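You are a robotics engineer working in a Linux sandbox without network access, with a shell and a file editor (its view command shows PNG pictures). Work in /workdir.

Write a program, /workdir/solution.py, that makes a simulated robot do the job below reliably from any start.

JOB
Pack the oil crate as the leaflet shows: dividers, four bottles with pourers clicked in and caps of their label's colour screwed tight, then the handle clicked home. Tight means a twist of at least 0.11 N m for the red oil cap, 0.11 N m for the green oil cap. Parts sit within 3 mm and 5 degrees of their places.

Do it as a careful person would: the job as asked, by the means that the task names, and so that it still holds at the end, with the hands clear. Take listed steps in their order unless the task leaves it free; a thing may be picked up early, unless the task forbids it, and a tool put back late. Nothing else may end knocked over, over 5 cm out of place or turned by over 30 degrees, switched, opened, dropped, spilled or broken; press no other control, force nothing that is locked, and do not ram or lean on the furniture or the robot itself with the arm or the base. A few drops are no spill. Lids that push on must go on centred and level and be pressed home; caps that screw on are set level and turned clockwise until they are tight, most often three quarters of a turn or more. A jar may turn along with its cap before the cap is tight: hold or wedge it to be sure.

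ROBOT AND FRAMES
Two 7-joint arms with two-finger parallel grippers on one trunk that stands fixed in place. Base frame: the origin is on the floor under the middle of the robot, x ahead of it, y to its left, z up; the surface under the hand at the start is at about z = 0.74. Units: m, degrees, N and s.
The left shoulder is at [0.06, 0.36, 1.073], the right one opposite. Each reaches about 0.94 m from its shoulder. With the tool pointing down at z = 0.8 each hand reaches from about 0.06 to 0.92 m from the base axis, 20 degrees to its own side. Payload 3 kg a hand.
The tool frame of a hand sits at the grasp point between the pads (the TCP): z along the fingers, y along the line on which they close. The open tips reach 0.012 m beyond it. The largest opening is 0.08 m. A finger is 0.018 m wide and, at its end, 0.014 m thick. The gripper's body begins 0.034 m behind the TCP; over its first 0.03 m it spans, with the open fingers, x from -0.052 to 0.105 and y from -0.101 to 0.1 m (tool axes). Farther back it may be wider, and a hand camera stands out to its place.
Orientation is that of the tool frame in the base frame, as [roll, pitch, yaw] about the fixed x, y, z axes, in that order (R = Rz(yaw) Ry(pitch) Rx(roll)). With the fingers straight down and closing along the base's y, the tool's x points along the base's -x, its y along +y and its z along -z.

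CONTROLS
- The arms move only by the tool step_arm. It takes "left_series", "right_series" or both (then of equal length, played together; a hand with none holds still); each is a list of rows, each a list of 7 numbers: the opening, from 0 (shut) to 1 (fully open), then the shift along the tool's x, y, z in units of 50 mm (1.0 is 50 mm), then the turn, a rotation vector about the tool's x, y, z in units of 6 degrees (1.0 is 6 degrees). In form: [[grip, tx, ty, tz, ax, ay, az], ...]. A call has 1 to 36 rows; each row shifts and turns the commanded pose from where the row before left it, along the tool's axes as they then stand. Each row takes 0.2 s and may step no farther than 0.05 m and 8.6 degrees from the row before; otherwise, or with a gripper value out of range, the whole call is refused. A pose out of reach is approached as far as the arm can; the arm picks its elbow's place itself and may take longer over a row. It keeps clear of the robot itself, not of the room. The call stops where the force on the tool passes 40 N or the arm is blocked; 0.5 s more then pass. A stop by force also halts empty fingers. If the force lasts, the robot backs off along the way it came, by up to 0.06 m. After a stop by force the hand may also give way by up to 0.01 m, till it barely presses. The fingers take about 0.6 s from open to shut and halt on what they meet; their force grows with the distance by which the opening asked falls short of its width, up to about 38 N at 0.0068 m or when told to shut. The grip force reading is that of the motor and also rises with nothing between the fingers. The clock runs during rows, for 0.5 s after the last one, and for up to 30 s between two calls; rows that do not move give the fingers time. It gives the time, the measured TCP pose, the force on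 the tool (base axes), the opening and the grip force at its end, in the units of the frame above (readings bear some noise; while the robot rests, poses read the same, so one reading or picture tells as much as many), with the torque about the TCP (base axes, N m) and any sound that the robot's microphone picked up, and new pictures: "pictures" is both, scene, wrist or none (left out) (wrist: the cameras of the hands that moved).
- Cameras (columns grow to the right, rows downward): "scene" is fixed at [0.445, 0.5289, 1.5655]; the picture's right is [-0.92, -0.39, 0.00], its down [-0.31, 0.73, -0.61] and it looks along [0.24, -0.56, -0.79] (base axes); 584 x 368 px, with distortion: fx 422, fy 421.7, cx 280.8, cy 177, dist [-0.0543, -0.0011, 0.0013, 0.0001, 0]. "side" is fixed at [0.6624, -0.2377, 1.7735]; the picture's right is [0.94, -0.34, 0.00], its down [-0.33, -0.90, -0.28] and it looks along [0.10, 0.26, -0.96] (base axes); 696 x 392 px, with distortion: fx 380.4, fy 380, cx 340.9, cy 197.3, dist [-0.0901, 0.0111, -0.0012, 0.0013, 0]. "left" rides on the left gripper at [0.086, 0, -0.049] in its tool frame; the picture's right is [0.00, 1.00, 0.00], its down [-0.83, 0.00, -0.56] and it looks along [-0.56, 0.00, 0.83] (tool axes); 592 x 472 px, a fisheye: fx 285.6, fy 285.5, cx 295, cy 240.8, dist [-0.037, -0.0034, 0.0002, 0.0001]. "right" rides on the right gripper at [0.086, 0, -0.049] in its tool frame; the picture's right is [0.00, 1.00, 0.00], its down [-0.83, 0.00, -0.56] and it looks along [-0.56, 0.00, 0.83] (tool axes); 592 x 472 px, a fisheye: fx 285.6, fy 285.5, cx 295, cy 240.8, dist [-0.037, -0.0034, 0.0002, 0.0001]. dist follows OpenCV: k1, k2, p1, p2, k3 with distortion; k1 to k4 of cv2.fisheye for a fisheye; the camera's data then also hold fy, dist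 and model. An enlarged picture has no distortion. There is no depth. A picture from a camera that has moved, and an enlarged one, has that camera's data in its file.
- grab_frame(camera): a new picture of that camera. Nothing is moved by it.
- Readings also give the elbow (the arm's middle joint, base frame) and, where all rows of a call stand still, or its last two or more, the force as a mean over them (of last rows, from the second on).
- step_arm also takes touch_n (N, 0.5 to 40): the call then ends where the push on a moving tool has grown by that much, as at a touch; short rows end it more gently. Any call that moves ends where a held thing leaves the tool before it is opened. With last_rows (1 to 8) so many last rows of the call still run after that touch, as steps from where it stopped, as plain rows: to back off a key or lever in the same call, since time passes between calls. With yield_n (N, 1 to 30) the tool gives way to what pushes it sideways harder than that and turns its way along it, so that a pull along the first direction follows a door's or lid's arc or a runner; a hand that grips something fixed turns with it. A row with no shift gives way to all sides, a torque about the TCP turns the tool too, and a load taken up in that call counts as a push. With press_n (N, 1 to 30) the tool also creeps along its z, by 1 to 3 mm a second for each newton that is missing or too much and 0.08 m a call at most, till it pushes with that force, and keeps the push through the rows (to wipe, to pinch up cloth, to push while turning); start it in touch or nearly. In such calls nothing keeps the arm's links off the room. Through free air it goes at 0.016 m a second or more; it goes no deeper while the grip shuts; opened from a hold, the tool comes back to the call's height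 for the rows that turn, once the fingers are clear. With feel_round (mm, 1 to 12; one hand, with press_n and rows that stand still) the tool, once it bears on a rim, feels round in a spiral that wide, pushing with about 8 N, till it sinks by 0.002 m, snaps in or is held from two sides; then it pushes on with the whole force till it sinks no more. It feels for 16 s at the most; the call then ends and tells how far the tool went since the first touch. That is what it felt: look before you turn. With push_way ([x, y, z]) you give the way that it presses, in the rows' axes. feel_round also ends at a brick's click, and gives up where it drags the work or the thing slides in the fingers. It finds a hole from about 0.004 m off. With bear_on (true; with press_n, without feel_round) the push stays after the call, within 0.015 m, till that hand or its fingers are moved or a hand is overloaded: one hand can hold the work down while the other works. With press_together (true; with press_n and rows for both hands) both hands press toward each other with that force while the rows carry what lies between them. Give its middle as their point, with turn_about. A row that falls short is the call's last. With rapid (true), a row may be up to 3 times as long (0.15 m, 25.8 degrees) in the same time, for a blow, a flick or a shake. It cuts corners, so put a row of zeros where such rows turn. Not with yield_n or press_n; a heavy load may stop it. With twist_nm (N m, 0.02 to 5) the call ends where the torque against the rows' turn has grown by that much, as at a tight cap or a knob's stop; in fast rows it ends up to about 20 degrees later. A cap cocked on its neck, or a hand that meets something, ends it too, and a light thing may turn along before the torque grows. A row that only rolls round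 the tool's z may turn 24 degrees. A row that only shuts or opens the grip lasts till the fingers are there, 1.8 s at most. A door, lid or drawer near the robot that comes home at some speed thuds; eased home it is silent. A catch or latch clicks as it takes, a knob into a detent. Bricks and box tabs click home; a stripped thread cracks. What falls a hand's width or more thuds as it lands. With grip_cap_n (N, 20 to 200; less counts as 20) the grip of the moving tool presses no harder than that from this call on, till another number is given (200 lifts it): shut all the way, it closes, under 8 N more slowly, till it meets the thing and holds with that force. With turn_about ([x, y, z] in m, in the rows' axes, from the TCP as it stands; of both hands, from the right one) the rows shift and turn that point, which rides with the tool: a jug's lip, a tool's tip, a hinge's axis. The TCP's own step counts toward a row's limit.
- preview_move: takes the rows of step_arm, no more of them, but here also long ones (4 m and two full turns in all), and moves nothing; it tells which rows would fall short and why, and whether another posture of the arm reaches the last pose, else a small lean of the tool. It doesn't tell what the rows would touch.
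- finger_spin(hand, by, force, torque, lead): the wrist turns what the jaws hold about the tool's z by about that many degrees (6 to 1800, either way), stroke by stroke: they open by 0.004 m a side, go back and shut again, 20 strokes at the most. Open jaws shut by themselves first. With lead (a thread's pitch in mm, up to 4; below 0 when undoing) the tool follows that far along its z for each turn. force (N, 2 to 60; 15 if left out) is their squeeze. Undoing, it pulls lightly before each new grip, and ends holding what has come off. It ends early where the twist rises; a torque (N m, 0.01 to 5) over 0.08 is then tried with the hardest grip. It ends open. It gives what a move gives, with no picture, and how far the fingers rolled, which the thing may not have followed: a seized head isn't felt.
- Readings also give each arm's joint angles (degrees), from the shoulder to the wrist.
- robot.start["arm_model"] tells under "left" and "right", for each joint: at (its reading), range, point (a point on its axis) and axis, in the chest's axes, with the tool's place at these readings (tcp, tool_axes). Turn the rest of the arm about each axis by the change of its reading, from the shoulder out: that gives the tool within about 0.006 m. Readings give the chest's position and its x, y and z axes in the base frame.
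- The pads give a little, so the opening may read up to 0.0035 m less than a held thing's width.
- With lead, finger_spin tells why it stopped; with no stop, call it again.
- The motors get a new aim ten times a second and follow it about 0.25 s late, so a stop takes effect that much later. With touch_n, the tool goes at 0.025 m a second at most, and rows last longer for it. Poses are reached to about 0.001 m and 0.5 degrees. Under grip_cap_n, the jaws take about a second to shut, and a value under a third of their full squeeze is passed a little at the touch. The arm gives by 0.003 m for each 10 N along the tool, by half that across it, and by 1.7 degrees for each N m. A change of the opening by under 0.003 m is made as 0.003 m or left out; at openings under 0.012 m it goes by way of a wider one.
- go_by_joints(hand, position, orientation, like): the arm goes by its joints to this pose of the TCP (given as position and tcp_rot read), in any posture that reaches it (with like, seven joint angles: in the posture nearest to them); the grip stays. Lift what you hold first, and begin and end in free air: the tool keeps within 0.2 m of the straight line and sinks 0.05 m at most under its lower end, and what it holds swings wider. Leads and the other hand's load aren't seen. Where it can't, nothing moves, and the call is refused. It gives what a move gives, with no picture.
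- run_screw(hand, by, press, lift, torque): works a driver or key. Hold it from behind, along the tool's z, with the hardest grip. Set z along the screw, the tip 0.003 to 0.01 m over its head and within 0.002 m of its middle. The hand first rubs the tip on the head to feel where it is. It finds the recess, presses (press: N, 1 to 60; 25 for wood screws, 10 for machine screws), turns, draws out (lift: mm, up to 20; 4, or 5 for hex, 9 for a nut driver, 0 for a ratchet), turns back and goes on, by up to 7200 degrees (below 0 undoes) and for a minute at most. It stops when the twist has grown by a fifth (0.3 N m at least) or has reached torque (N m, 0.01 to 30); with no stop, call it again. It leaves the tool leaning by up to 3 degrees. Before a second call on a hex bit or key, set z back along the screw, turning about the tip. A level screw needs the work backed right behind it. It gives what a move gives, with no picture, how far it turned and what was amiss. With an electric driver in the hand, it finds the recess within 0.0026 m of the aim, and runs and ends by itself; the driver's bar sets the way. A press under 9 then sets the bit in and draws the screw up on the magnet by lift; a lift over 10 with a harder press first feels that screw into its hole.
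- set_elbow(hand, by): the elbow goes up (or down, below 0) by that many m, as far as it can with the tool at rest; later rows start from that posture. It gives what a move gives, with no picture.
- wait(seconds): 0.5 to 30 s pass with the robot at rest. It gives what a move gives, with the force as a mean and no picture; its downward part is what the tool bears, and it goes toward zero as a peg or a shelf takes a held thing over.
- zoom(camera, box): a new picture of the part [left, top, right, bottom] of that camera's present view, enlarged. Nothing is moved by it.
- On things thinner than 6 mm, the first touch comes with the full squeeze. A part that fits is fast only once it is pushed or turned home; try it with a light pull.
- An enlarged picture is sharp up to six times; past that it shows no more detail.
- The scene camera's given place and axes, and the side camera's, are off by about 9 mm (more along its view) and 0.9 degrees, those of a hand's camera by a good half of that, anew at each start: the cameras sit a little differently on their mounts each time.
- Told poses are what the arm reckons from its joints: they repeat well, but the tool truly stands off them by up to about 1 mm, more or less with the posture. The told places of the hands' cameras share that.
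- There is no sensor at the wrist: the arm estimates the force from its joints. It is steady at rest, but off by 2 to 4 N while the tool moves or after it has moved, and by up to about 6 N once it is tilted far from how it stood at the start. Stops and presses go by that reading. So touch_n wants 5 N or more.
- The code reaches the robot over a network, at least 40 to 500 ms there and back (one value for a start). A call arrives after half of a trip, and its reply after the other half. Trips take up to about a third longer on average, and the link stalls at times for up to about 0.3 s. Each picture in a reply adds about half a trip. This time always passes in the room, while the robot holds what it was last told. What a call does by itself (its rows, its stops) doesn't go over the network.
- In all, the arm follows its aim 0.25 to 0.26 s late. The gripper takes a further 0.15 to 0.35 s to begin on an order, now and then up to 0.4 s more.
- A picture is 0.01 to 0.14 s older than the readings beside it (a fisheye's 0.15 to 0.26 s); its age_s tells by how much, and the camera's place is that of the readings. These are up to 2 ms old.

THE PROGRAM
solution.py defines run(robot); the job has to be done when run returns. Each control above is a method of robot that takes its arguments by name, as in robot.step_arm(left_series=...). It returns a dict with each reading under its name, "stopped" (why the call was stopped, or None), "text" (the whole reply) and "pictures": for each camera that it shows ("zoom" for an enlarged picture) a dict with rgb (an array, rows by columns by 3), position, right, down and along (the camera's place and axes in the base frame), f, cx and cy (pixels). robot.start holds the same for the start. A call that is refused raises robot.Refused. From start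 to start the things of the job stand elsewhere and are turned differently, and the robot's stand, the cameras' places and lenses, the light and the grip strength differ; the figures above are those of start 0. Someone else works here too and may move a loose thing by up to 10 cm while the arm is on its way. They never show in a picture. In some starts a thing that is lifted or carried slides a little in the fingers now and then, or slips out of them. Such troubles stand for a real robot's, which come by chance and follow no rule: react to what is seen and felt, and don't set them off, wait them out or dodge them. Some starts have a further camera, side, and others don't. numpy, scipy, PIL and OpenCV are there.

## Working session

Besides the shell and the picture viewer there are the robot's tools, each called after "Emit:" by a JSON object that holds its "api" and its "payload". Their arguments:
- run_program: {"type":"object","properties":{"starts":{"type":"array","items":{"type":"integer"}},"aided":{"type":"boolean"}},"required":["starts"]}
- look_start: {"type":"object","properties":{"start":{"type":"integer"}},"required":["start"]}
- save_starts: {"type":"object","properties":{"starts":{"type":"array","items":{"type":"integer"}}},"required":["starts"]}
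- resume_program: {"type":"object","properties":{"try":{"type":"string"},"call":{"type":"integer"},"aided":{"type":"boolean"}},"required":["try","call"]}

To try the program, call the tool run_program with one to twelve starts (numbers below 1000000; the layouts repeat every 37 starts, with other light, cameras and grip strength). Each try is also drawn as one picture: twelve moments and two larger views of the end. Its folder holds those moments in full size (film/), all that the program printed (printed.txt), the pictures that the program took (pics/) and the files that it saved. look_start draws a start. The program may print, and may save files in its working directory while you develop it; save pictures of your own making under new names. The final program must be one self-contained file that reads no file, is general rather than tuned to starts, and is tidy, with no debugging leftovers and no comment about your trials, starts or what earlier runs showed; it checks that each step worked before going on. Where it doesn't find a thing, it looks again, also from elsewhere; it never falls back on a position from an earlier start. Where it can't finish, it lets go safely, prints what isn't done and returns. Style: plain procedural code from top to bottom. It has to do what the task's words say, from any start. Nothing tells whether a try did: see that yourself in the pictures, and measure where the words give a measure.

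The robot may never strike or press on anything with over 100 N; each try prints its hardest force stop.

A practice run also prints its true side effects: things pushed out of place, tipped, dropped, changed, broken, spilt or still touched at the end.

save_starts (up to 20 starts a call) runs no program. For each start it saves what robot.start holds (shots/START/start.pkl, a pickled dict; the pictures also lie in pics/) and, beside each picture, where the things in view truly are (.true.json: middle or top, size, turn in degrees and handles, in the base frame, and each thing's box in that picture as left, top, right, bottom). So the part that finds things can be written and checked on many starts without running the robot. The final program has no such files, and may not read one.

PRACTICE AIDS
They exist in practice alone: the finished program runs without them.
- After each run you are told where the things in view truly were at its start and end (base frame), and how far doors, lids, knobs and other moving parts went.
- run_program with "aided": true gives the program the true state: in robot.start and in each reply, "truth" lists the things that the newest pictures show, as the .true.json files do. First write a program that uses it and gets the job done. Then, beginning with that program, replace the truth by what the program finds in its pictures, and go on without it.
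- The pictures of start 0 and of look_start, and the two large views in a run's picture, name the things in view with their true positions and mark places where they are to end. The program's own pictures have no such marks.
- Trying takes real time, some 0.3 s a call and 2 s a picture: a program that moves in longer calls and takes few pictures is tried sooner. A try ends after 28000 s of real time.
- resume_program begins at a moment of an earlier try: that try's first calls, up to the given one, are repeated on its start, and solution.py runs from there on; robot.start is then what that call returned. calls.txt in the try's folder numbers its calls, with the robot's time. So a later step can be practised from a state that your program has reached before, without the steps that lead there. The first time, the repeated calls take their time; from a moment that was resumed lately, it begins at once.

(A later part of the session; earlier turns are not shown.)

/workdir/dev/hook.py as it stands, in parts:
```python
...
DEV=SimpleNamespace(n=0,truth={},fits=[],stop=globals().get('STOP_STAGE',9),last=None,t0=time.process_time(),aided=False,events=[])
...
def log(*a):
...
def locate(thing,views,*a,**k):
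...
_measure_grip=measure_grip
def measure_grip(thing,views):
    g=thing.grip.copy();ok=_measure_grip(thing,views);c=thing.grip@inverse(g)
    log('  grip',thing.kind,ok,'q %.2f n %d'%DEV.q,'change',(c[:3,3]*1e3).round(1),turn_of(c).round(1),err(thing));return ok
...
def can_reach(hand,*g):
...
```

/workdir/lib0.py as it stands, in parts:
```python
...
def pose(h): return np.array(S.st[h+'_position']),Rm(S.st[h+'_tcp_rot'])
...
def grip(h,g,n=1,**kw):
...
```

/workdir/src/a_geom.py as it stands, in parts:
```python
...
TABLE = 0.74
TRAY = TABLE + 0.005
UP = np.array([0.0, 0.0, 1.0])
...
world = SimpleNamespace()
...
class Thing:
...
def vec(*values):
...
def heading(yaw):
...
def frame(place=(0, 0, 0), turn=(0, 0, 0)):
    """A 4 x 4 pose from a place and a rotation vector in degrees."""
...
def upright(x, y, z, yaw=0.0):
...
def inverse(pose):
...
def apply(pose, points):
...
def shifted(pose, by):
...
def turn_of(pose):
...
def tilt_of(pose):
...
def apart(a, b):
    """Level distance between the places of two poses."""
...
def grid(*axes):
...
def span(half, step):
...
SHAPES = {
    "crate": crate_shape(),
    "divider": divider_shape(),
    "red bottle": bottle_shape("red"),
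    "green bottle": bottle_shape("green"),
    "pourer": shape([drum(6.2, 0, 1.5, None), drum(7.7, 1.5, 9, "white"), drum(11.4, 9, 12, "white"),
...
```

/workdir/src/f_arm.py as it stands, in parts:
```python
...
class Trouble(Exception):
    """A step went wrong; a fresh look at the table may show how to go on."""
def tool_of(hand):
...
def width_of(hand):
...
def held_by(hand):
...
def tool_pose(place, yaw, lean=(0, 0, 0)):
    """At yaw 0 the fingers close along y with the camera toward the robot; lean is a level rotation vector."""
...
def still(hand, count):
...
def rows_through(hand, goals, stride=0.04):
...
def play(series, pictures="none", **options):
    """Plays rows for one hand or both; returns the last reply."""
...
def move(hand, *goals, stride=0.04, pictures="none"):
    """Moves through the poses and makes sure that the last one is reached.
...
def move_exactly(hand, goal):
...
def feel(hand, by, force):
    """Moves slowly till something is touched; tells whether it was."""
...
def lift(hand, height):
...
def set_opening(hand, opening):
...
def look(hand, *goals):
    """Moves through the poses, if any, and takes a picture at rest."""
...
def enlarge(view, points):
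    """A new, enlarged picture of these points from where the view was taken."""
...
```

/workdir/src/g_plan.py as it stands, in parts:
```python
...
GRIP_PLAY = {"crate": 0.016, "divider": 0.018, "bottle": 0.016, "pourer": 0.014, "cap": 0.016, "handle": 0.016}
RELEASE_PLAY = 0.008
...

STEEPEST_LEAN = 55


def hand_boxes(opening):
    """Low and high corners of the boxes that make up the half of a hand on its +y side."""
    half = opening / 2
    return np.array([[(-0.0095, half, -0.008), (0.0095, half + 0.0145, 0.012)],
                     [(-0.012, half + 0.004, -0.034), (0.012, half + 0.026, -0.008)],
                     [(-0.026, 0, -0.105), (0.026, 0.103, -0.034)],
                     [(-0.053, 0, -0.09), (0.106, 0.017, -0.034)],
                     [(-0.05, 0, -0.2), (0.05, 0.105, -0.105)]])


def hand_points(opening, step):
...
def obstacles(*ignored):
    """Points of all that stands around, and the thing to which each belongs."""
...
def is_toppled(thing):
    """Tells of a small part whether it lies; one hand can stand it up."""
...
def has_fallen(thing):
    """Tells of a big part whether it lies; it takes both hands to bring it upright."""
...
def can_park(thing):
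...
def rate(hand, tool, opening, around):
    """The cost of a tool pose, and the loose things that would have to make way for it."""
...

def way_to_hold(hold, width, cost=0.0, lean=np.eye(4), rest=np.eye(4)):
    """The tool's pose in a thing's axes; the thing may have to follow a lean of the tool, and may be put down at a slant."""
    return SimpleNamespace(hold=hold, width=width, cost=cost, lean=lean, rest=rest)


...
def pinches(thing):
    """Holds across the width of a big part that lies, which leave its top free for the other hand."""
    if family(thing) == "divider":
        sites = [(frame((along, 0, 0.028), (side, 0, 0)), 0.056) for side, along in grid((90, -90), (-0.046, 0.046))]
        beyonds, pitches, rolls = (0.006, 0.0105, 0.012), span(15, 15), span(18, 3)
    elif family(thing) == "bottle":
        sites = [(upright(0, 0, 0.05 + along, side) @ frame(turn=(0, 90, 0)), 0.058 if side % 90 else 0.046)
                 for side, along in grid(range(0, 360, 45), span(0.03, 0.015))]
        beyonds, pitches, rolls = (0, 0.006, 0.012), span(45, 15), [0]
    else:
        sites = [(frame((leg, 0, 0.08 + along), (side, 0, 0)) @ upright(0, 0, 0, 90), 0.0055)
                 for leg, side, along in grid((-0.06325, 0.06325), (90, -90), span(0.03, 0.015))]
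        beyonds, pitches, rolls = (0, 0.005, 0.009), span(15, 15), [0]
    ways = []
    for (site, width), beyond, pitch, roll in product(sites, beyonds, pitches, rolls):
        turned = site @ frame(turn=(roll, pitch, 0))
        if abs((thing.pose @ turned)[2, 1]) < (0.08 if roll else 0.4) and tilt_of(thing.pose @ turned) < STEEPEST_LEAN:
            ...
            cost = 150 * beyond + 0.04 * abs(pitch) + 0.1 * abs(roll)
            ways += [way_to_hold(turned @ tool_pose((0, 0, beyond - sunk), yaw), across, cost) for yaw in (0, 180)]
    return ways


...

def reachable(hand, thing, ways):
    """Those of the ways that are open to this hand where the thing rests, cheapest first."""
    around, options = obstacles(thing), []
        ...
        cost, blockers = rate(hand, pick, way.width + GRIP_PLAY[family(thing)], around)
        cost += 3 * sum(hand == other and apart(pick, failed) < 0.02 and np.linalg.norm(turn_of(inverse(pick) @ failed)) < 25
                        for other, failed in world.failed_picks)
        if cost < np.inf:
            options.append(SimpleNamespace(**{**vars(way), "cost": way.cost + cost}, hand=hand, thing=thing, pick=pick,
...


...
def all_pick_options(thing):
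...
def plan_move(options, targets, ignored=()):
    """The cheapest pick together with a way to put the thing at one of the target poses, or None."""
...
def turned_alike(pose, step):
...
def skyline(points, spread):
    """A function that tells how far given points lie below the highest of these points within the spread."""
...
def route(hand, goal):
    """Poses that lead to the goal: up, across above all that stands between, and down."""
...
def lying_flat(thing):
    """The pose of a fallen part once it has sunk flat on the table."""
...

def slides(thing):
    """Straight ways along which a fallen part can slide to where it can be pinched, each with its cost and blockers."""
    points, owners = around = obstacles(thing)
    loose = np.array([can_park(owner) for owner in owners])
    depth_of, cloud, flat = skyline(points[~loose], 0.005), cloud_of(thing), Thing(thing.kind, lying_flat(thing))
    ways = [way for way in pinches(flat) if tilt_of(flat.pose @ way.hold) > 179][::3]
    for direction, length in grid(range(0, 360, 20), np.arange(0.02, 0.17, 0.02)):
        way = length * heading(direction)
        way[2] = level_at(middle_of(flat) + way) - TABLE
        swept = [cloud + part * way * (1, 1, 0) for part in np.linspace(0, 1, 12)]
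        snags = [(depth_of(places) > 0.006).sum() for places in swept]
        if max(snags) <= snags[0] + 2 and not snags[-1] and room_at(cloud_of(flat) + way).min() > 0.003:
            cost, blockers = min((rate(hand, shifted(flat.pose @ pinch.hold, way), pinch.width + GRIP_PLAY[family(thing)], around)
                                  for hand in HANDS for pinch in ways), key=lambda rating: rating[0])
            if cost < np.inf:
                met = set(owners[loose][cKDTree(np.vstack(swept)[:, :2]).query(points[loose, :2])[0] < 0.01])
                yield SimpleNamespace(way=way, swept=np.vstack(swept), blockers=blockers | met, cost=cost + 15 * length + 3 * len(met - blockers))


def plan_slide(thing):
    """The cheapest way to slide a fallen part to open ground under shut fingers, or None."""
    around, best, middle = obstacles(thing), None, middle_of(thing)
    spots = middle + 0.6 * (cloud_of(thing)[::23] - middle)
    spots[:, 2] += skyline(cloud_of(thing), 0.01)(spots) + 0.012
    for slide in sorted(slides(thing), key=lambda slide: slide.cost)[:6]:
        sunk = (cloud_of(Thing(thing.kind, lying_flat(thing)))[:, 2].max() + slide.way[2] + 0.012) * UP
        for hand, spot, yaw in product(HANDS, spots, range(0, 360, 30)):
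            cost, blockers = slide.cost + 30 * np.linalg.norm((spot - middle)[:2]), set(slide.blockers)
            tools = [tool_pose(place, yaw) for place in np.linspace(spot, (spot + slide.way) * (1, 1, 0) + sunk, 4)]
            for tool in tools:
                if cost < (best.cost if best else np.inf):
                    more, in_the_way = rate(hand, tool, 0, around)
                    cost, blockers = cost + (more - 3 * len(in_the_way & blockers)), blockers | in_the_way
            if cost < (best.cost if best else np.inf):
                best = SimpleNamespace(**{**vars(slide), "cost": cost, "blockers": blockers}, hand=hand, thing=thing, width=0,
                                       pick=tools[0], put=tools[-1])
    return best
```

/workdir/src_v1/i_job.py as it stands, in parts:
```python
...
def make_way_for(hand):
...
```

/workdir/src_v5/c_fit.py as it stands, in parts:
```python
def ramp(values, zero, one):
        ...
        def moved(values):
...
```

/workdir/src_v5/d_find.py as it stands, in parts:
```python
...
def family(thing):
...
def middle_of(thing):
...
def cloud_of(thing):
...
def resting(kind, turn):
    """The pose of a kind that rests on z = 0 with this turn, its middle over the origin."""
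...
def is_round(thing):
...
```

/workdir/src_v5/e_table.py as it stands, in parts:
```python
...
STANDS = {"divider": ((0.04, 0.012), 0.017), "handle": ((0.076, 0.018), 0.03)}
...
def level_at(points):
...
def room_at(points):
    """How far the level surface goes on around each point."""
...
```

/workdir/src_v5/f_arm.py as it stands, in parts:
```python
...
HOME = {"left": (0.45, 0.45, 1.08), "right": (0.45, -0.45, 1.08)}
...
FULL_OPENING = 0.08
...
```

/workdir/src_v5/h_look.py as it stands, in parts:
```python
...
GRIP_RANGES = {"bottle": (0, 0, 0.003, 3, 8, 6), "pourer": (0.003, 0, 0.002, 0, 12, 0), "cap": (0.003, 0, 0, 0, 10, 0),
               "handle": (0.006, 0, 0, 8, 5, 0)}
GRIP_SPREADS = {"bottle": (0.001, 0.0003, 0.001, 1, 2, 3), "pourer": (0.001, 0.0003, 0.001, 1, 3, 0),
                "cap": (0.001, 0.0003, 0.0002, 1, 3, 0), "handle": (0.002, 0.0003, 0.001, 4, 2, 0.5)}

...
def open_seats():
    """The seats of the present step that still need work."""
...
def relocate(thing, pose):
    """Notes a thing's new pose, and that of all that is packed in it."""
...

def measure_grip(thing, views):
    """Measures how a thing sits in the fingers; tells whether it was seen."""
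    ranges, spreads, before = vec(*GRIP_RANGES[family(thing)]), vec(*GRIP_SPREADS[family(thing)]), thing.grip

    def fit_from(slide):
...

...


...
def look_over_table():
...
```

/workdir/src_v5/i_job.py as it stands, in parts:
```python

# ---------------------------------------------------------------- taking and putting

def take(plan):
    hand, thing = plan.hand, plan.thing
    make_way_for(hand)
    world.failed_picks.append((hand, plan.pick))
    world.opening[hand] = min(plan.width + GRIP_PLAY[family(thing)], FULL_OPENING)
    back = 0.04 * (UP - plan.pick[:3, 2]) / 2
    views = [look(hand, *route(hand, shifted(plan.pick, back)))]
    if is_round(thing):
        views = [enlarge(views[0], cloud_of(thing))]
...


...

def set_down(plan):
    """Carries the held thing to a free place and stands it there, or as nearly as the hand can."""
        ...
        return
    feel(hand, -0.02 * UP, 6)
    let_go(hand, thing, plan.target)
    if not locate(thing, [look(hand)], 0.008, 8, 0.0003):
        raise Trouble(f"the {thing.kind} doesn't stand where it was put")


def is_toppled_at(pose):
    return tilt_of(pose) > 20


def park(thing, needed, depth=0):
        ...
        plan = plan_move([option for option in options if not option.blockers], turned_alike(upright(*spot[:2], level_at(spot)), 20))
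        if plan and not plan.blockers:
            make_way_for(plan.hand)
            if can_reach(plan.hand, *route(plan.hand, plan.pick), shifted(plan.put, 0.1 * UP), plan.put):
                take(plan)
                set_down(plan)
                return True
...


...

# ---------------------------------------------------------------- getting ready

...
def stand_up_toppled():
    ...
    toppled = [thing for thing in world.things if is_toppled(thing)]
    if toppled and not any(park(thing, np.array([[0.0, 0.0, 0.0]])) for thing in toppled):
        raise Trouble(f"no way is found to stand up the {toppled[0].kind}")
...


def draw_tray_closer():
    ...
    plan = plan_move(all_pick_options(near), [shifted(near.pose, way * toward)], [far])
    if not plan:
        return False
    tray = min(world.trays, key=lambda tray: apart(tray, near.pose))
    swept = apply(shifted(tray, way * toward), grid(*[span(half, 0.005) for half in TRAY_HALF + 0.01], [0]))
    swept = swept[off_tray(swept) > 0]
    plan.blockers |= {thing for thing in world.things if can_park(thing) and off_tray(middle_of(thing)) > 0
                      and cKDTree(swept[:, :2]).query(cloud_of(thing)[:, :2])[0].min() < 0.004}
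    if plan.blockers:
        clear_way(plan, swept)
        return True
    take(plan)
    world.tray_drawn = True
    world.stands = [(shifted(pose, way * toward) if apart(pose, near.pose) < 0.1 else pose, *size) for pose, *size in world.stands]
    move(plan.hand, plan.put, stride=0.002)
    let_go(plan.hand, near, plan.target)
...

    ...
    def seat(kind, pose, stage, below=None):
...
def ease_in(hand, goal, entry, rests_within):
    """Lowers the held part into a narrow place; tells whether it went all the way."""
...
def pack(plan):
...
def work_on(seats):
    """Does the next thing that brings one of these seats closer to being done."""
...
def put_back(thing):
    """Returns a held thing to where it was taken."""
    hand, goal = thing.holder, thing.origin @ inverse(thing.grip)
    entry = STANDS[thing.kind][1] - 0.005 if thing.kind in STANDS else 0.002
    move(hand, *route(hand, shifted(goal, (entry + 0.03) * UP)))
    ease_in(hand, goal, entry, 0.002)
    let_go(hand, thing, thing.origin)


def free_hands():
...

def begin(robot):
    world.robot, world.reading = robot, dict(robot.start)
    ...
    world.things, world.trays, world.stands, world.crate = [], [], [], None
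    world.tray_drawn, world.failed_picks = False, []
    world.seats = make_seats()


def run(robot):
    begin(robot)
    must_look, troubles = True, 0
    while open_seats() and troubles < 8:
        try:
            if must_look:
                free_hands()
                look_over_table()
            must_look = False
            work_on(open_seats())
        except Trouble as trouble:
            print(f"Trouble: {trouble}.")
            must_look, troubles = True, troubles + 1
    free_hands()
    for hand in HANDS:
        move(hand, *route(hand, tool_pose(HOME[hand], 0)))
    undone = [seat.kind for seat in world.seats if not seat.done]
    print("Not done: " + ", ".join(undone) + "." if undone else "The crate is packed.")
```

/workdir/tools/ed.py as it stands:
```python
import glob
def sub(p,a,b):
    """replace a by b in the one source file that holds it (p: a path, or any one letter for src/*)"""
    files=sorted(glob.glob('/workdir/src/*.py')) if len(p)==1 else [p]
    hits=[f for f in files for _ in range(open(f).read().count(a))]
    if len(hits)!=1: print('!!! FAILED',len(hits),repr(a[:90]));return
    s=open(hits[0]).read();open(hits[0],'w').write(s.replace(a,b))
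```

View /workdir/view/a.png

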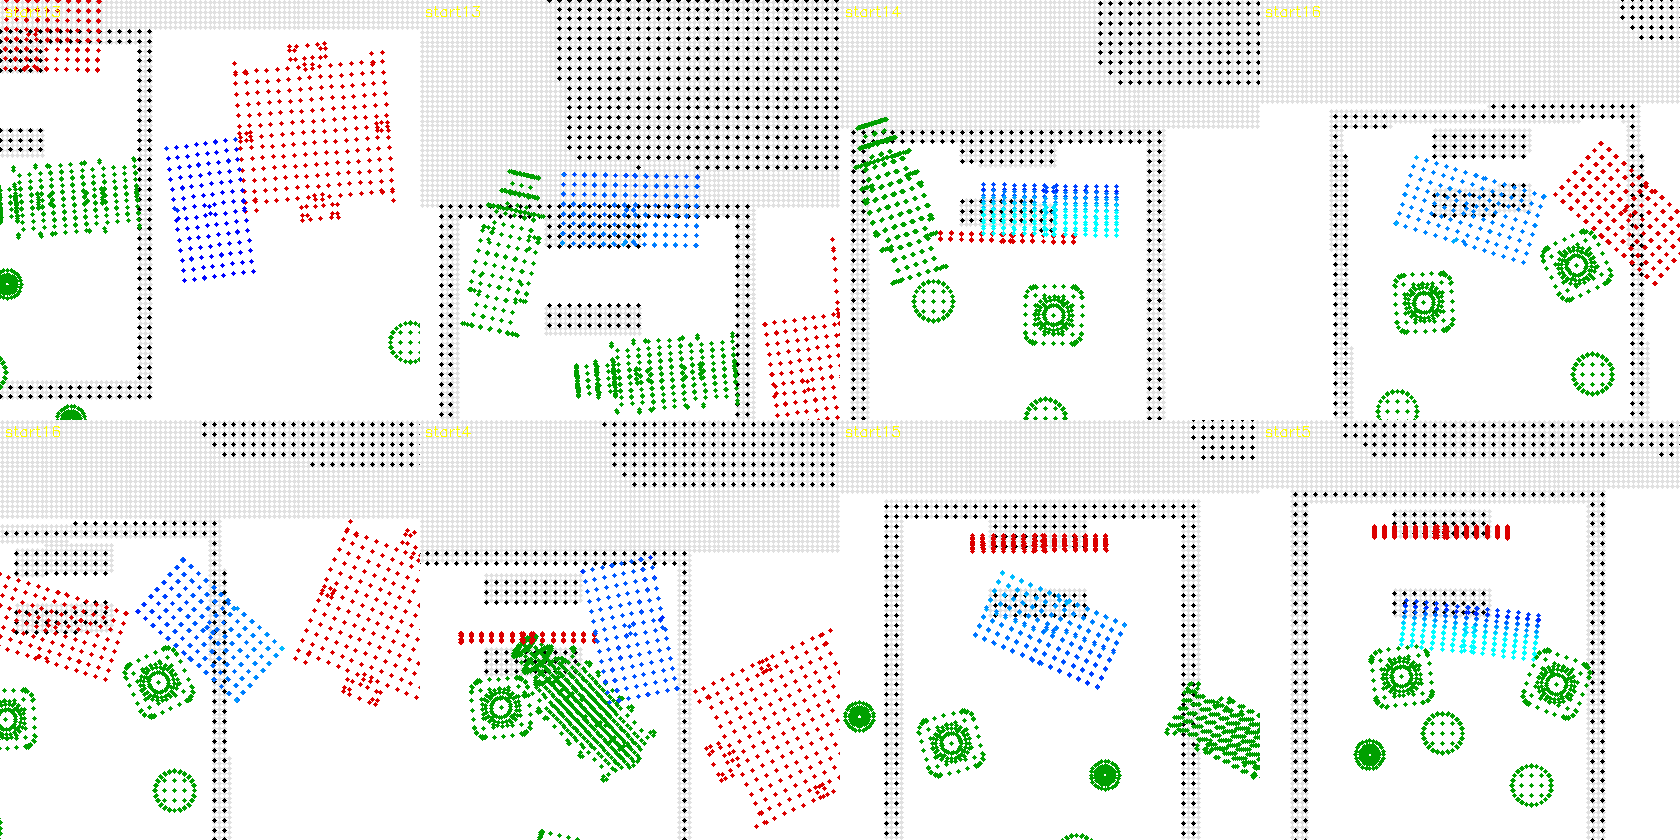

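```bash
cd /workdir; PYTHONPATH=tools python - <<'EOF'
from ed import sub
s=open('src/g_plan.py').read()
s=s[:s.index('def slides(thing):')]+'''def slides(thing):
    """Straight ways along which a fallen part can slide to where it can be pinched, each with its cost and blockers."""
    points, owners = around = obstacles(thing)
    loose = np.array([can_park(owner) for owner in owners])
    depth_of, cloud, flat = skyline(points[~loose], 0.005), cloud_of(thing), Thing(thing.kind, lying_flat(thing))
    level_pinches = [pinch for pinch in pinches(flat) if tilt_of(flat.pose @ pinch.hold) > 179]
    for direction, length in grid(range(0, 360, 20), np.arange(0.02, 0.17, 0.02)):
        way = length * heading(direction)
        swept = [cloud + part * way for part in np.linspace(0, 1, 12)]
        snags = [(depth_of(places) > 0.006).sum() for places in swept]
        end = Thing(thing.kind, shifted(flat.pose, way + (level_at(middle_of(flat) + way) - TABLE) * UP))
        if room_at(cloud_of(end)).min() < 0.003 or depth_of(cloud_of(end)).max() > 0.006:
            continue
        cost, blockers = min((rate(hand, end.pose @ pinch.hold, pinch.width + GRIP_PLAY[family(thing)], around)
                              for hand in HANDS for pinch in level_pinches), key=lambda rating: rating[0])
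        met = set(owners[loose][cKDTree(np.vstack(swept)[:, :2]).query(points[loose, :2])[0] < 0.01])
        cost += 15 * length + 3 * len(met - blockers) + 100 * (max(snags) - snags[0]) / len(cloud)
        if cost < np.inf:
            yield SimpleNamespace(cost=cost, blockers=blockers | met, way=way, end=end, swept=np.vstack(swept))


def plan_slide(thing):
    """The cheapest way to slide a fallen part to open ground under shut fingers, or None."""
    around, best, middle = obstacles(thing), None, middle_of(thing)
    spots = middle + 0.6 * (cloud_of(thing)[::len(cloud_of(thing)) // 16] - middle)
    spots[:, 2] += skyline(cloud_of(thing), 0.01)(spots) + FINGERTIP
    for slide in sorted(slides(thing), key=lambda slide: slide.cost)[:6]:
        for hand, spot, yaw in product(HANDS, spots, range(0, 360, 30)):
            last = vec(*(spot + slide.way)[:2], cloud_of(slide.end)[:, 2].max() + FINGERTIP)
            tools = [tool_pose(place, yaw) for place in np.linspace(spot, last, 4)]
            cost, blockers = slide.cost + 30 * np.linalg.norm((spot - middle)[:2]) + failures_near(hand, tools[0]), slide.blockers
            for tool in tools:
                if cost < (best.cost if best else np.inf):
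                    more, in_the_way = rate(hand, tool, 0, around)
                    cost, blockers = cost + more - 3 * len(in_the_way & blockers), blockers | in_the_way
            if cost < (best.cost if best else np.inf):
                best = SimpleNamespace(**{**vars(slide), "cost": cost, "blockers": blockers}, hand=hand, thing=thing, width=0,
                                       pick=tools[0], put=tools[-1])
    return best
'''
open('src/g_plan.py','w').write(s)
sub('g', '''STEEPEST_LEAN = 55
''', '''STEEPEST_LEAN = 55
FINGERTIP = 0.012
''')
sub('g', '(0.0095, half + 0.0145, 0.012)]', '(0.0095, half + 0.0145, FINGERTIP)]')
sub('g', '''        cost += 3 * sum(hand == other and apart(pick, failed) < 0.02 and np.linalg.norm(turn_of(inverse(pick) @ failed)) < 25
                        for other, failed in world.failed_picks)
''', '''        cost += failures_near(hand, pick)
''')
sub('g', '''def reachable(hand''', '''def failures_near(hand, pick):
    """The cost of trying again what went wrong before."""
    return 3 * sum(hand == other and apart(pick, failed) < 0.02 and np.linalg.norm(turn_of(inverse(pick) @ failed)) < 25
                   for other, failed in world.failed_picks)


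def reachable(hand''')
sub('g', '''def way_to_hold(hold, width, cost=0.0, lean=np.eye(4), rest=np.eye(4)):
    """The tool's pose in a thing's axes; the thing may have to follow a lean of the tool, and may be put down at a slant."""
    return SimpleNamespace(hold=hold, width=width, cost=cost, lean=lean, rest=rest)
''', '''def way_to_hold(hold, width, cost=0.0, lean=np.eye(4), rest=np.eye(4), slack=0.003):
    """The tool's pose in a thing's axes; the thing may have to follow a lean of the tool, and may be put down at a slant."""
    return SimpleNamespace(hold=hold, width=width, cost=cost, lean=lean, rest=rest, slack=slack)
''')
sub('g', '''yaw), across, cost) for yaw in (0, 180)]''', '''yaw), across, cost, slack=0.25 * width + 0.002) for yaw in (0, 180)]''')

sub('h', '''               "handle": (0.006, 0, 0, 8, 5, 0)}''', '''               "handle": (0.006, 0, 0, 8, 5, 0), "pinch": (0.006, 0, 0.003, 8, 10, 0)}''')
sub('h', '''"handle": (0.002, 0.0003, 0.001, 4, 2, 0.5)}''', '''"handle": (0.002, 0.0003, 0.001, 4, 2, 0.5),
                "pinch": (0.003, 0.0005, 0.002, 3, 4, 1)}''')
sub('h', '''def measure_grip(thing, views):
    """Measures how a thing sits in the fingers; tells whether it was seen."""
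    ranges, spreads, before = vec(*GRIP_RANGES[family(thing)]), vec(*GRIP_SPREADS[family(thing)]), thing.grip
''', '''def measure_grip(thing, views, sort=None):
    """Measures how a thing sits in the fingers; tells whether it was seen."""
    ranges, spreads, before = vec(*GRIP_RANGES[sort or family(thing)]), vec(*GRIP_SPREADS[sort or family(thing)]), thing.grip
''')

s=open('src/i_job.py').read()
a=s.index('def take(plan):');b=s.index('def set_down(plan):')
s=s[:a]+'''def way_back(tool):
    """A direction in which to draw back from a hold: along the fingers, and upward as far as the gap between them allows."""
    return (UP - tool[2, 1] * tool[:3, 1] - tool[:3, 2]) / 2


def close_on(plan, back):
    """Brings the open fingers over the last stretch to a thing, and shuts them on it."""
    hand, thing = plan.hand, plan.thing
    pick = thing.pose @ plan.hold @ plan.lean
    move_exactly(hand, shifted(pick, back))
    if feel(hand, -back, 8):
        raise Trouble(f"the hand met something on its way to the {thing.kind}")
    set_opening(hand, 0)
    if abs(width_of(hand) - plan.width) > plan.slack:
        raise Trouble(f"the fingers didn't close well on the {thing.kind}")
    miss = inverse(tool_of(hand)) @ pick
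    thing.grip = frame(miss[:3, 3] * (1, 0, 1), turn_of(miss) * (0, 1, 0)) @ inverse(plan.hold)
    thing.holder, world.held_width[hand] = hand, plan.width


def pick_up(plan):
    hand, thing = plan.hand, plan.thing
    make_way_for(hand)
    world.failed_picks.append((hand, plan.pick))
    world.opening[hand] = min(plan.width + GRIP_PLAY[family(thing)], FULL_OPENING)
    views = [look(hand, *route(hand, shifted(plan.pick, 0.04 * way_back(plan.pick))))]
    if is_round(thing):
        views = [enlarge(views[0], cloud_of(thing))]
    if not locate(thing, views, 0.008, 6, 0.0003):
        raise Trouble(f"the {thing.kind} isn't where it was")
    thing.origin = thing.pose
    close_on(plan, 0.028 * way_back(plan.pick))
    world.failed_picks.pop()


def pass_on(plan):
    """Holds a pinched thing out to the other hand, which takes it by its top; the hand that ends up empty draws back."""
    giver, hand, thing = plan.passing.hand, plan.hand, plan.thing
    lift(giver, 0.025)
    views = [look(giver, *route(giver, plan.meeting @ plan.passing.hold))]
    measure_grip(thing, views, "pinch")
    world.busy.add(hand)
    world.opening[hand] = plan.width + GRIP_PLAY[family(thing)]
    try:
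        views.append(look(hand, *[thing.pose @ plan.hold @ frame((0, 0, -back)) for back in (0.14, 0.05)]))
        if not measure_grip(thing, views, "pinch"):
            raise Trouble(f"the {thing.kind} can't be made out in the fingers")
        close_on(plan, -0.028 * (thing.pose @ plan.hold)[:3, 2])
    finally:
        for empty in filter(lambda either: not held_by(either), HANDS):
            set_opening(empty, width_of(empty) + RELEASE_PLAY)
            move(empty, world.aim[empty] @ frame((0, 0, -0.08)), stride=0.02)
    make_way_for(hand)


def take(plan):
    pick_up(plan.passing or plan)
    if plan.passing:
        pass_on(plan)


def let_go(hand, thing, pose):
    """Opens the fingers around a thing that now rests at this pose, and draws back."""
    thing.holder = None
    relocate(thing, pose)
    set_opening(hand, world.held_width[hand] + RELEASE_PLAY)
    move(hand, shifted(world.aim[hand], 0.045 * way_back(world.aim[hand])), stride=0.02)


'''+s[b:]
open('src/i_job.py','w').write(s)
sub('i','''    hand, thing = plan.hand, plan.thing
    lift(hand, 0.025)
    view = look(hand, *route(hand, shifted(plan.put, 0.012 * UP)))
    if family(thing) in GRIP_RANGES and not is_toppled_at(thing.origin) and measure_grip(thing, [view, enlarge(view, cloud_of(thing))]):
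        move(hand, shifted(plan.target @ inverse(thing.grip), 0.008 * UP))
    if is_toppled_at(thing.origin):
''','''    hand, thing, righted = plan.hand, plan.thing, is_toppled(plan.thing)
    lift(hand, 0.025)
    view = look(hand, *route(hand, shifted(plan.put, 0.012 * UP)))
    if righted:
''')
sub('i','''        return
    feel(hand, -0.02 * UP, 6)
''','''        return
    if family(thing) in GRIP_RANGES and measure_grip(thing, [view, enlarge(view, cloud_of(thing))]):
        move(hand, shifted(plan.target @ inverse(thing.grip), 0.008 * UP))
    feel(hand, -0.02 * UP, 6)
''')
s=open('src/i_job.py').read()
a=s.index('def is_toppled_at(pose):');b=s.index('# ---------------------------------------------------------------- getting ready')
s=s[:a]+'''def free_places(thing, needed):
    """Poses at which a loose thing can stand clear of the points that are needed for other work, best first."""
    model = SHAPES[thing.kind]
    radius = np.linalg.norm(model.cloud[:, :2], axis=1).max() + 0.02 * is_toppled(thing)
    spots = thing.pose[:3, 3] + grid(span(0.5, 0.01), span(0.5, 0.01), [0])
    spots = spots[room_at(spots) > radius + 0.005]

    def distance_to(points):
        return cKDTree(points[:, :2]).query(spots[:, :2])[0] - radius

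    others = distance_to(np.vstack([cloud_of(other) for other in world.things if other is not thing]))
    wanted = distance_to(np.vstack([cloud_of(other) for other in world.things if family(other) in ("crate", "divider", "handle")]))
    cost = 3 * np.linalg.norm(spots - thing.pose[:3, 3], axis=1) + ramp(others, 0.04, 0.01) + ramp(wanted, 0.11, 0.04)
    if is_toppled(thing):
        cost += 3 * ramp(others, 0.1, 0.01) + ramp(room_at(spots), 0.06, 0.03)
    cost[(others < 0.01) | (distance_to(needed[needed[:, 2] < TRAY + model.high[2] + 0.01]) < 0.018)] = np.inf
    return [upright(*spots[k, :2], level_at(spots[k])) for k in np.argsort(cost)[:400:8] if cost[k] < np.inf]


def room_to_pick(plan):
    first = plan.passing or plan
    return apply(first.pick, hand_points(first.width + GRIP_PLAY[family(plan.thing)], 0.008))


def can_take(plan):
    """Asks the robot whether its arms can do a pick and the put that follows."""
    first = plan.passing or plan
    make_way_for(first.hand)
    ways = {first.hand: route(first.hand, first.pick)}
    for step in (plan.passing, plan) if plan.passing else ():
        ways.setdefault(step.hand, []).append(plan.meeting @ step.hold)
    ways[plan.hand] += [shifted(plan.put, 0.1 * UP), plan.put]
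    return all(can_reach(hand, *poses) for hand, poses in ways.items())


def park(thing, needed=NOTHING, depth=0):
    """Stands a loose thing somewhere clear of the points that are needed for other work; tells whether anything was moved."""
    options = all_pick_options(thing)[:4 if is_round(thing) else 12]
    if options and all(option.blockers for option in options) and depth < 2:
        return any(park(other, np.vstack([needed, room_to_pick(options[0])]), depth + 1) for other in options[0].blockers)
    for place in free_places(thing, needed):
        plan = plan_move([option for option in options if not option.blockers], turned_alike(place, 20))
        if plan and not plan.blockers and can_take(plan):
            take(plan)
            set_down(plan)
            return True
    return False


def clear_way(plan, needed=NOTHING):
    """Parks one of the things that stand in the way of a plan; tells whether it could."""
    needed = np.vstack([needed, room_to_pick(plan), apply(plan.put, hand_points(plan.width + RELEASE_PLAY, 0.008))])
    return any(park(thing, needed) for thing in sorted(plan.blockers, key=lambda thing: -SHAPES[thing.kind].high[2]))


def slide_clear(thing):
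    """Does one step toward sliding a fallen part to where it can be pinched; tells whether it could."""
    plan = plan_slide(thing)
    if not plan or plan.blockers:
        return plan and clear_way(plan, plan.swept)
    hand = plan.hand
    make_way_for(hand)
    world.failed_picks.append((hand, plan.pick))
    world.opening[hand] = 0
    if not locate(thing, [look(hand, *route(hand, shifted(plan.pick, 0.04 * UP)))], 0.008, 6, 0.0003):
        raise Trouble(f"the {thing.kind} isn't where it was")
    feel(hand, -0.055 * UP, 6)
    play({hand: still(hand, 2) + rows_through(hand, [shifted(world.aim[hand], plan.way)], 0.005)}, press_n=8)
    thing.pose = plan.end.pose
    look_over_table()
    return True


'''+s[b:]
open('src/i_job.py','w').write(s)
sub('i','''# ---------------------------------------------------------------- taking and putting

''','''# ---------------------------------------------------------------- taking and putting

NOTHING = np.zeros((1, 3))


''')
sub('i','''any(park(thing, np.array([[0.0, 0.0, 0.0]])) for thing in toppled)''','''any(map(park, toppled))''')
sub('i','''    if plan.blockers:
        clear_way(plan, swept)
        return True
''','''    if plan.blockers:
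        return clear_way(plan, swept)
''')
sub('i','''            if plan.blockers:
                clear_way(plan, apply(target, footprint))
            else:
                take(plan)
                set_down(plan)
            return True
''','''            if plan.blockers:
                return clear_way(plan, apply(target, footprint))
            take(plan)
            set_down(plan)
            return True
''')
sub('i','''    if not plan:
        raise Trouble(f"no way is found to pack a {seats[0].kind}")
    if plan.blockers:
        clear_way(plan)
    else:
        pack(plan)
''','''    if plan and not plan.blockers:
        pack(plan)
    elif not (plan and clear_way(plan) or any(can_park(thing) and park(thing) or slide_clear(thing) for thing in world.things if has_fallen(thing))):
        raise Trouble(f"no way is found to pack a {seats[0].kind}")
''')
sub('i','''    """Returns a held thing to where it was taken."""
    hand, goal = thing.holder, thing.origin @ inverse(thing.grip)
    entry = STANDS[thing.kind][1] - 0.005 if thing.kind in STANDS else 0.002
    move(hand, *route(hand, shifted(goal, (entry + 0.03) * UP)))
    ease_in(hand, goal, entry, 0.002)
    let_go(hand, thing, thing.origin)
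''','''    """Returns a held thing to where it was taken; if it was turned upright since, it is stood on a free place."""
    hand, around = thing.holder, obstacles()
    rest = resting(thing.kind, (180 * (thing.grip[2, 2] > 0), 0, 0))
    targets = [thing.origin]
    if tilt_of(thing.origin @ inverse(thing.grip)) < 180 - STEEPEST_LEAN:
        targets = [target @ rest for place in free_places(thing, NOTHING) for target in turned_alike(place, 30)]
    target = min(targets, key=lambda target: round(min(99, rate(hand, target @ inverse(thing.grip), world.held_width[hand], around)[0])))
    goal, entry = target @ inverse(thing.grip), STANDS[thing.kind][1] - 0.005 if thing.kind in STANDS else 0.002
    make_way_for(hand)
    move(hand, *route(hand, shifted(goal, (entry + 0.03) * UP)))
    ease_in(hand, goal, entry, 0.002)
    let_go(hand, thing, target)
''')
sub('g','''hand=hand, thing=thing, width=0,
                                       pick=tools[0], put=tools[-1])''','''hand=hand, thing=thing, width=0,
                                       pick=tools[0], put=tools[-1], passing=None)''')
EOF
sed -i 's/^def measure_grip(thing,views):/def measure_grip(thing,views,*a):/; s/ok=_measure_grip(thing,views);/ok=_measure_grip(thing,views,*a);/' dev/hook.py
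cat dev/x7.py; cd dev; python t30.py | grep -B1 slide
```

```text
# drop data set
import random
def all_truth(robot):
    T={}
    for c in ('scene','side'):
        try: r=robot.grab_frame(camera=c)
        except Exception: continue
        for t in r.get('truth',[]): T[t['name'],tuple(t['centre'])]=t
    return list(T.values())
def _run(robot):
    begin(robot);look_over_table()
    rng=random.Random(int(robot.start['left_position'][0]*1e4)+int(robot.start['pictures']['left']['rgb'].sum()))
    dropped=[]
    for fam in ('divider','bottle','cap','pourer','divider','bottle','handle'):
        opts=[o for t in world.things if family(t)==fam and not is_toppled(t) for o in all_pick_options(t) if not o.blockers]
        if fam=='handle' and rng.random()<.5: continue
        if not opts: continue
        plan=min(opts,key=lambda o:o.cost+rng.random());t=plan.thing;h=plan.hand
        plan.put=shifted(plan.pick,np.r_[world.crate.pose[:2,3]-plan.pick[:2,3],0])
        try:
            take(plan);lift(h,.025)
            top=.806 if fam=='divider' or fam=='bottle' and rng.random()<.4 else .88
            goal=shifted(plan.put,(top+.03-cloud_of(t)[:,2].min()+.025)*UP)
            rows=rows_through(h,route(h,within_reach(h,goal)));k=rng.randrange(max(1,len(rows)-2))
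            t.holder=None;world.things.remove(t)
            for r in rows[k:]: r[0]=min(1,(plan.width+.02)/.08)
            world.opening[h]=plan.width+.02
            play({h:rows[:k+3]});log('DROP',t.kind,k,len(rows),tool_of(h)[:3,3].round(3));dropped.append((t.kind,tool_of(h)[:3,3].copy(),t.origin))
            lift(h,max(0,1.03-tool_of(h)[2,3]))
        except Trouble:
            if t in world.things: world.things.remove(t)
            t.holder=None;set_opening(h,.08);lift(h,.1)
    for h in HANDS: world.opening[h]=.08;lift(h,max(0,1.03-tool_of(h)[2,3]))
    world.busy=set(HANDS);views=survey(0);T=all_truth(robot)
    T=list({(t['name'],tuple(t['centre'])):t for t in T+DEV.last}.values())
    close=[]
    for t in T:
        k=KINDS.get(t['name'])
        if k and not any(o.kind==k and np.linalg.norm(middle_of(o)-t['centre'])<.004 for o in world.things):
            log('LIES',k,t['centre'],t['yaw'],t['tilt'],t['foot_top_z']);place=vec(*t['centre'])
            if place[2]<.7 or not k.split()[-1] in('divider','bottle','handle') and (t['tilt']<3 or abs(t['tilt']-90)<3): continue
            hand='left' if place[1]>-.05 else 'right';make_way_for(hand);vs=[]
            for turn in (-80,0,80):
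                try: vs.append(look(hand,*route(hand,within_reach(hand,tool_pose(vec(*place[:2],.93),middle_yaw(hand,place)+turn)))).ref)
                except Trouble: pass
            close.append((t,vs))
    pickle.dump(dict(world=state(),survey=[v.ref for v in views],close=close,truth=T,dropped=dropped),open('drops.pkl','wb'))
def verdict(robot): pass
start13 divider [0.627 0.011 0.743] slant 90 xz 1 low 0 pinches [0, 0] opts 0 [None, None] 0.2s
      slide ('right', array([-140.,    0.,    0.]), 'yaw 90', np.float64(4.1), []) 3.6s
start13 divider [0.769 0.155 0.754] slant 85 xz 0 low 9 pinches [0, 0] opts 0 [None, None] 0.2s
      slide ('left', array([-140.,    0.,    0.]), 'yaw -30', np.float64(16.4), ['green bottle']) 0.6s
--
start14 divider [0.813 0.221 0.769] slant 40 xz 0 low 5 pinches [0, 0] opts 0 [None, None] 0.0s
      slide ('left', array([-160.,    0.,    0.]), 'yaw 0', np.float64(31.4), ['green bottle', 'red cap']) 1.1s
--
start16 red bottle [ 0.683 -0.207  0.77 ] slant 77 xz 77 low 0 pinches [2, 94] opts 21 [None, None] 0.5s
      slide ('right', array([-7., 39.,  0.]), 'yaw 60', np.float64(1.7), []) 1.2s
--
start16 divider [0.782 0.031 0.754] slant 86 xz 5 low 5 pinches [2, 0] opts 0 [None, None] 0.3s
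      slide ('left', array([-107.,   90.,    0.]), 'yaw -90', np.float64(23.6), ['red bottle', 'red cap', 'green bottle']) 0.5s
--
start3 green bottle [ 0.658 -0.1    0.763] slant 90 xz 90 low 0 pinches [0, 0] opts 0 [None, None] 0.5s
      slide ('right', array([ 75., -27.,   0.]), 'yaw 180', np.float64(6.1), []) 0.4s
--
start3 divider [ 0.565 -0.047  0.751] slant 82 xz 5 low 0 pinches [0, 0] opts 0 [None, None] 0.3s
      slide None 1.8s
--
start4 divider [0.71  0.208 0.748] slant 89 xz 1 low 5 pinches [0, 0] opts 0 [None, None] 0.1s
      slide None 1.5s
--
start7 handle [ 0.769 -0.542  0.802] slant 87 xz 53 low 0 pinches [0, 0] opts 0 [None] 0.0s
      slide None 0.1s
```

```bash
cd /workdir; PYTHONPATH=tools python - <<'EOF'
from ed import sub
s=open('src/i_job.py').read()
s=s[:s.index('def run(robot):')]+'''def run(robot):
    begin(robot)
    must_look, troubles = True, 0
    for _ in range(MOST_STEPS):
        if not open_seats() or troubles == MOST_TROUBLES:
            break
        try:
            if must_look:
                free_hands()
                look_over_table()
            must_look = False
            work_on(open_seats())
        except (Trouble, robot.Refused) as trouble:
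            print(f"Trouble: {trouble}.")
            must_look, troubles = True, troubles + 1
    for last_step in (free_hands, free_hands, clear_hands):
        try:
            last_step()
        except (Trouble, robot.Refused) as trouble:
            print(f"Trouble: {trouble}.")
    undone = [seat.kind for seat in world.seats if not seat.done]
    print("Not done: " + ", ".join(undone) + "." if undone else "The crate is packed.")
'''
open('src/i_job.py','w').write(s)
sub('i','''def begin(robot):''','''def clear_hands():
    for hand in HANDS:
        move(hand, *route(hand, tool_pose(HOME[hand], 0)))


# ---------------------------------------------------------------- the whole job

MOST_STEPS = 90
MOST_TROUBLES = 10


def begin(robot):''')
sub('i','''    world.tray_drawn, world.failed_picks = False, []
''','''    world.fixtures, world.tray_drawn, world.failed_picks = NOTHING, False, []
''')
EOF
cat > dev/x9.py <<'EOF'
# forced slip-out
import random
X=SimpleNamespace(count=None,n=0,done=False)
_begin9=begin
def begin(robot):
    _begin9(robot);rng=random.Random(int(robot.start['left_position'][0]*1e4)+int(robot.start['pictures']['left']['rgb'].sum()))
    X.fam=rng.choice(FAMS);X.which=rng.choice({'divider':(1,2),'bottle':(1,2,3)}.get(X.fam,(1,)));X.k=rng.randrange(2,KMAX)
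    X.done=bool(globals().get('RESUME'))
    if not X.done and not globals().get('STOP_STAGE'): DEV.stop={'divider':2,'bottle':3,'crate':2,'pourer':4,'cap':5}.get(X.fam,9)
_take9=take
def take(plan):
    _take9(plan)
    if family(plan.thing)==X.fam and not X.done and not (X.fam=='divider' and not hasattr(plan,'seat')):
        X.n+=1
        if X.n==X.which: X.count=0;X.hand=plan.hand;X.w=plan.width
_play9=play
def play(series,pictures='none',**o):
    if X.count is not None and X.hand in series:
        rows=[list(r) for r in series[X.hand]]
        if X.count+len(rows)>X.k or o:
            k=0 if o else X.k-X.count;rows+=still(X.hand,6)
            for r in rows[k:k+3]: r[0]=min(1,(X.w+.012)/.08)
            log('FORCED SLIP',X.fam,X.which,'row',X.k);X.count=None;X.done=True;series={X.hand:rows}
        else: X.count+=len(rows)
    return _play9(series,pictures,**o)
EOF
echo "FAMS=('divider',);KMAX=14" > dev/fd.py; echo "FAMS=('bottle',);KMAX=14" > dev/fb.py; python build.py dev dev/fd.py dev/x9.py; cat tools/sm.py
```

```text
2368 lines
"""sm.py RUN: one-glance summary of the tries of a run"""
import sys,glob,re
for d in sorted(glob.glob('/workdir/runs/%s_*'%sys.argv[1])):
    try: L=open(d+'/log.txt').read().split('\n')
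    except OSError: continue
    out=[]
    for l in L:
        m=re.match(r'(\d+) (\d+)s\s+(.*)',l)
        if not m:
            if 'Error' in l: out.append(l[:150])
            continue
        n,t,x=m.groups()
        if x.startswith(('TROUBLE','VERDICT','cannot','TRUTH')): out.append(n+' '+x[:150])
        elif x.startswith('EASE') and ('False' in x or not x.endswith('[]')): out.append(n+' '+x[:70])
        elif x.startswith('HOME') and 'False' in x: out.append(n+' '+x[:60])
        elif x.startswith('STOCK') and not x.startswith('STOCK missing [] []'): out.append(n+' '+x[:130])
        elif x.startswith('INSPECT'): out.append(n+' '+x[:100])
        elif x.startswith('grip'):
            c=re.search(r'change \[(.*?)\] \[(.*?)\]',x);a,b=[[abs(float(v)) for v in g.split()] for g in c.groups()]
            if max(a)>3.5 or max(b)>3: out.append(n+' '+x[:120])
        elif 'heard' in x and 'snap' not in x: out.append(n+' '+x[x.index('heard')-1:][:60])
    print(d.split('/')[-1],t+'s:',' | '.join(re.sub(r'\s+',' ',o) for o in out))
```

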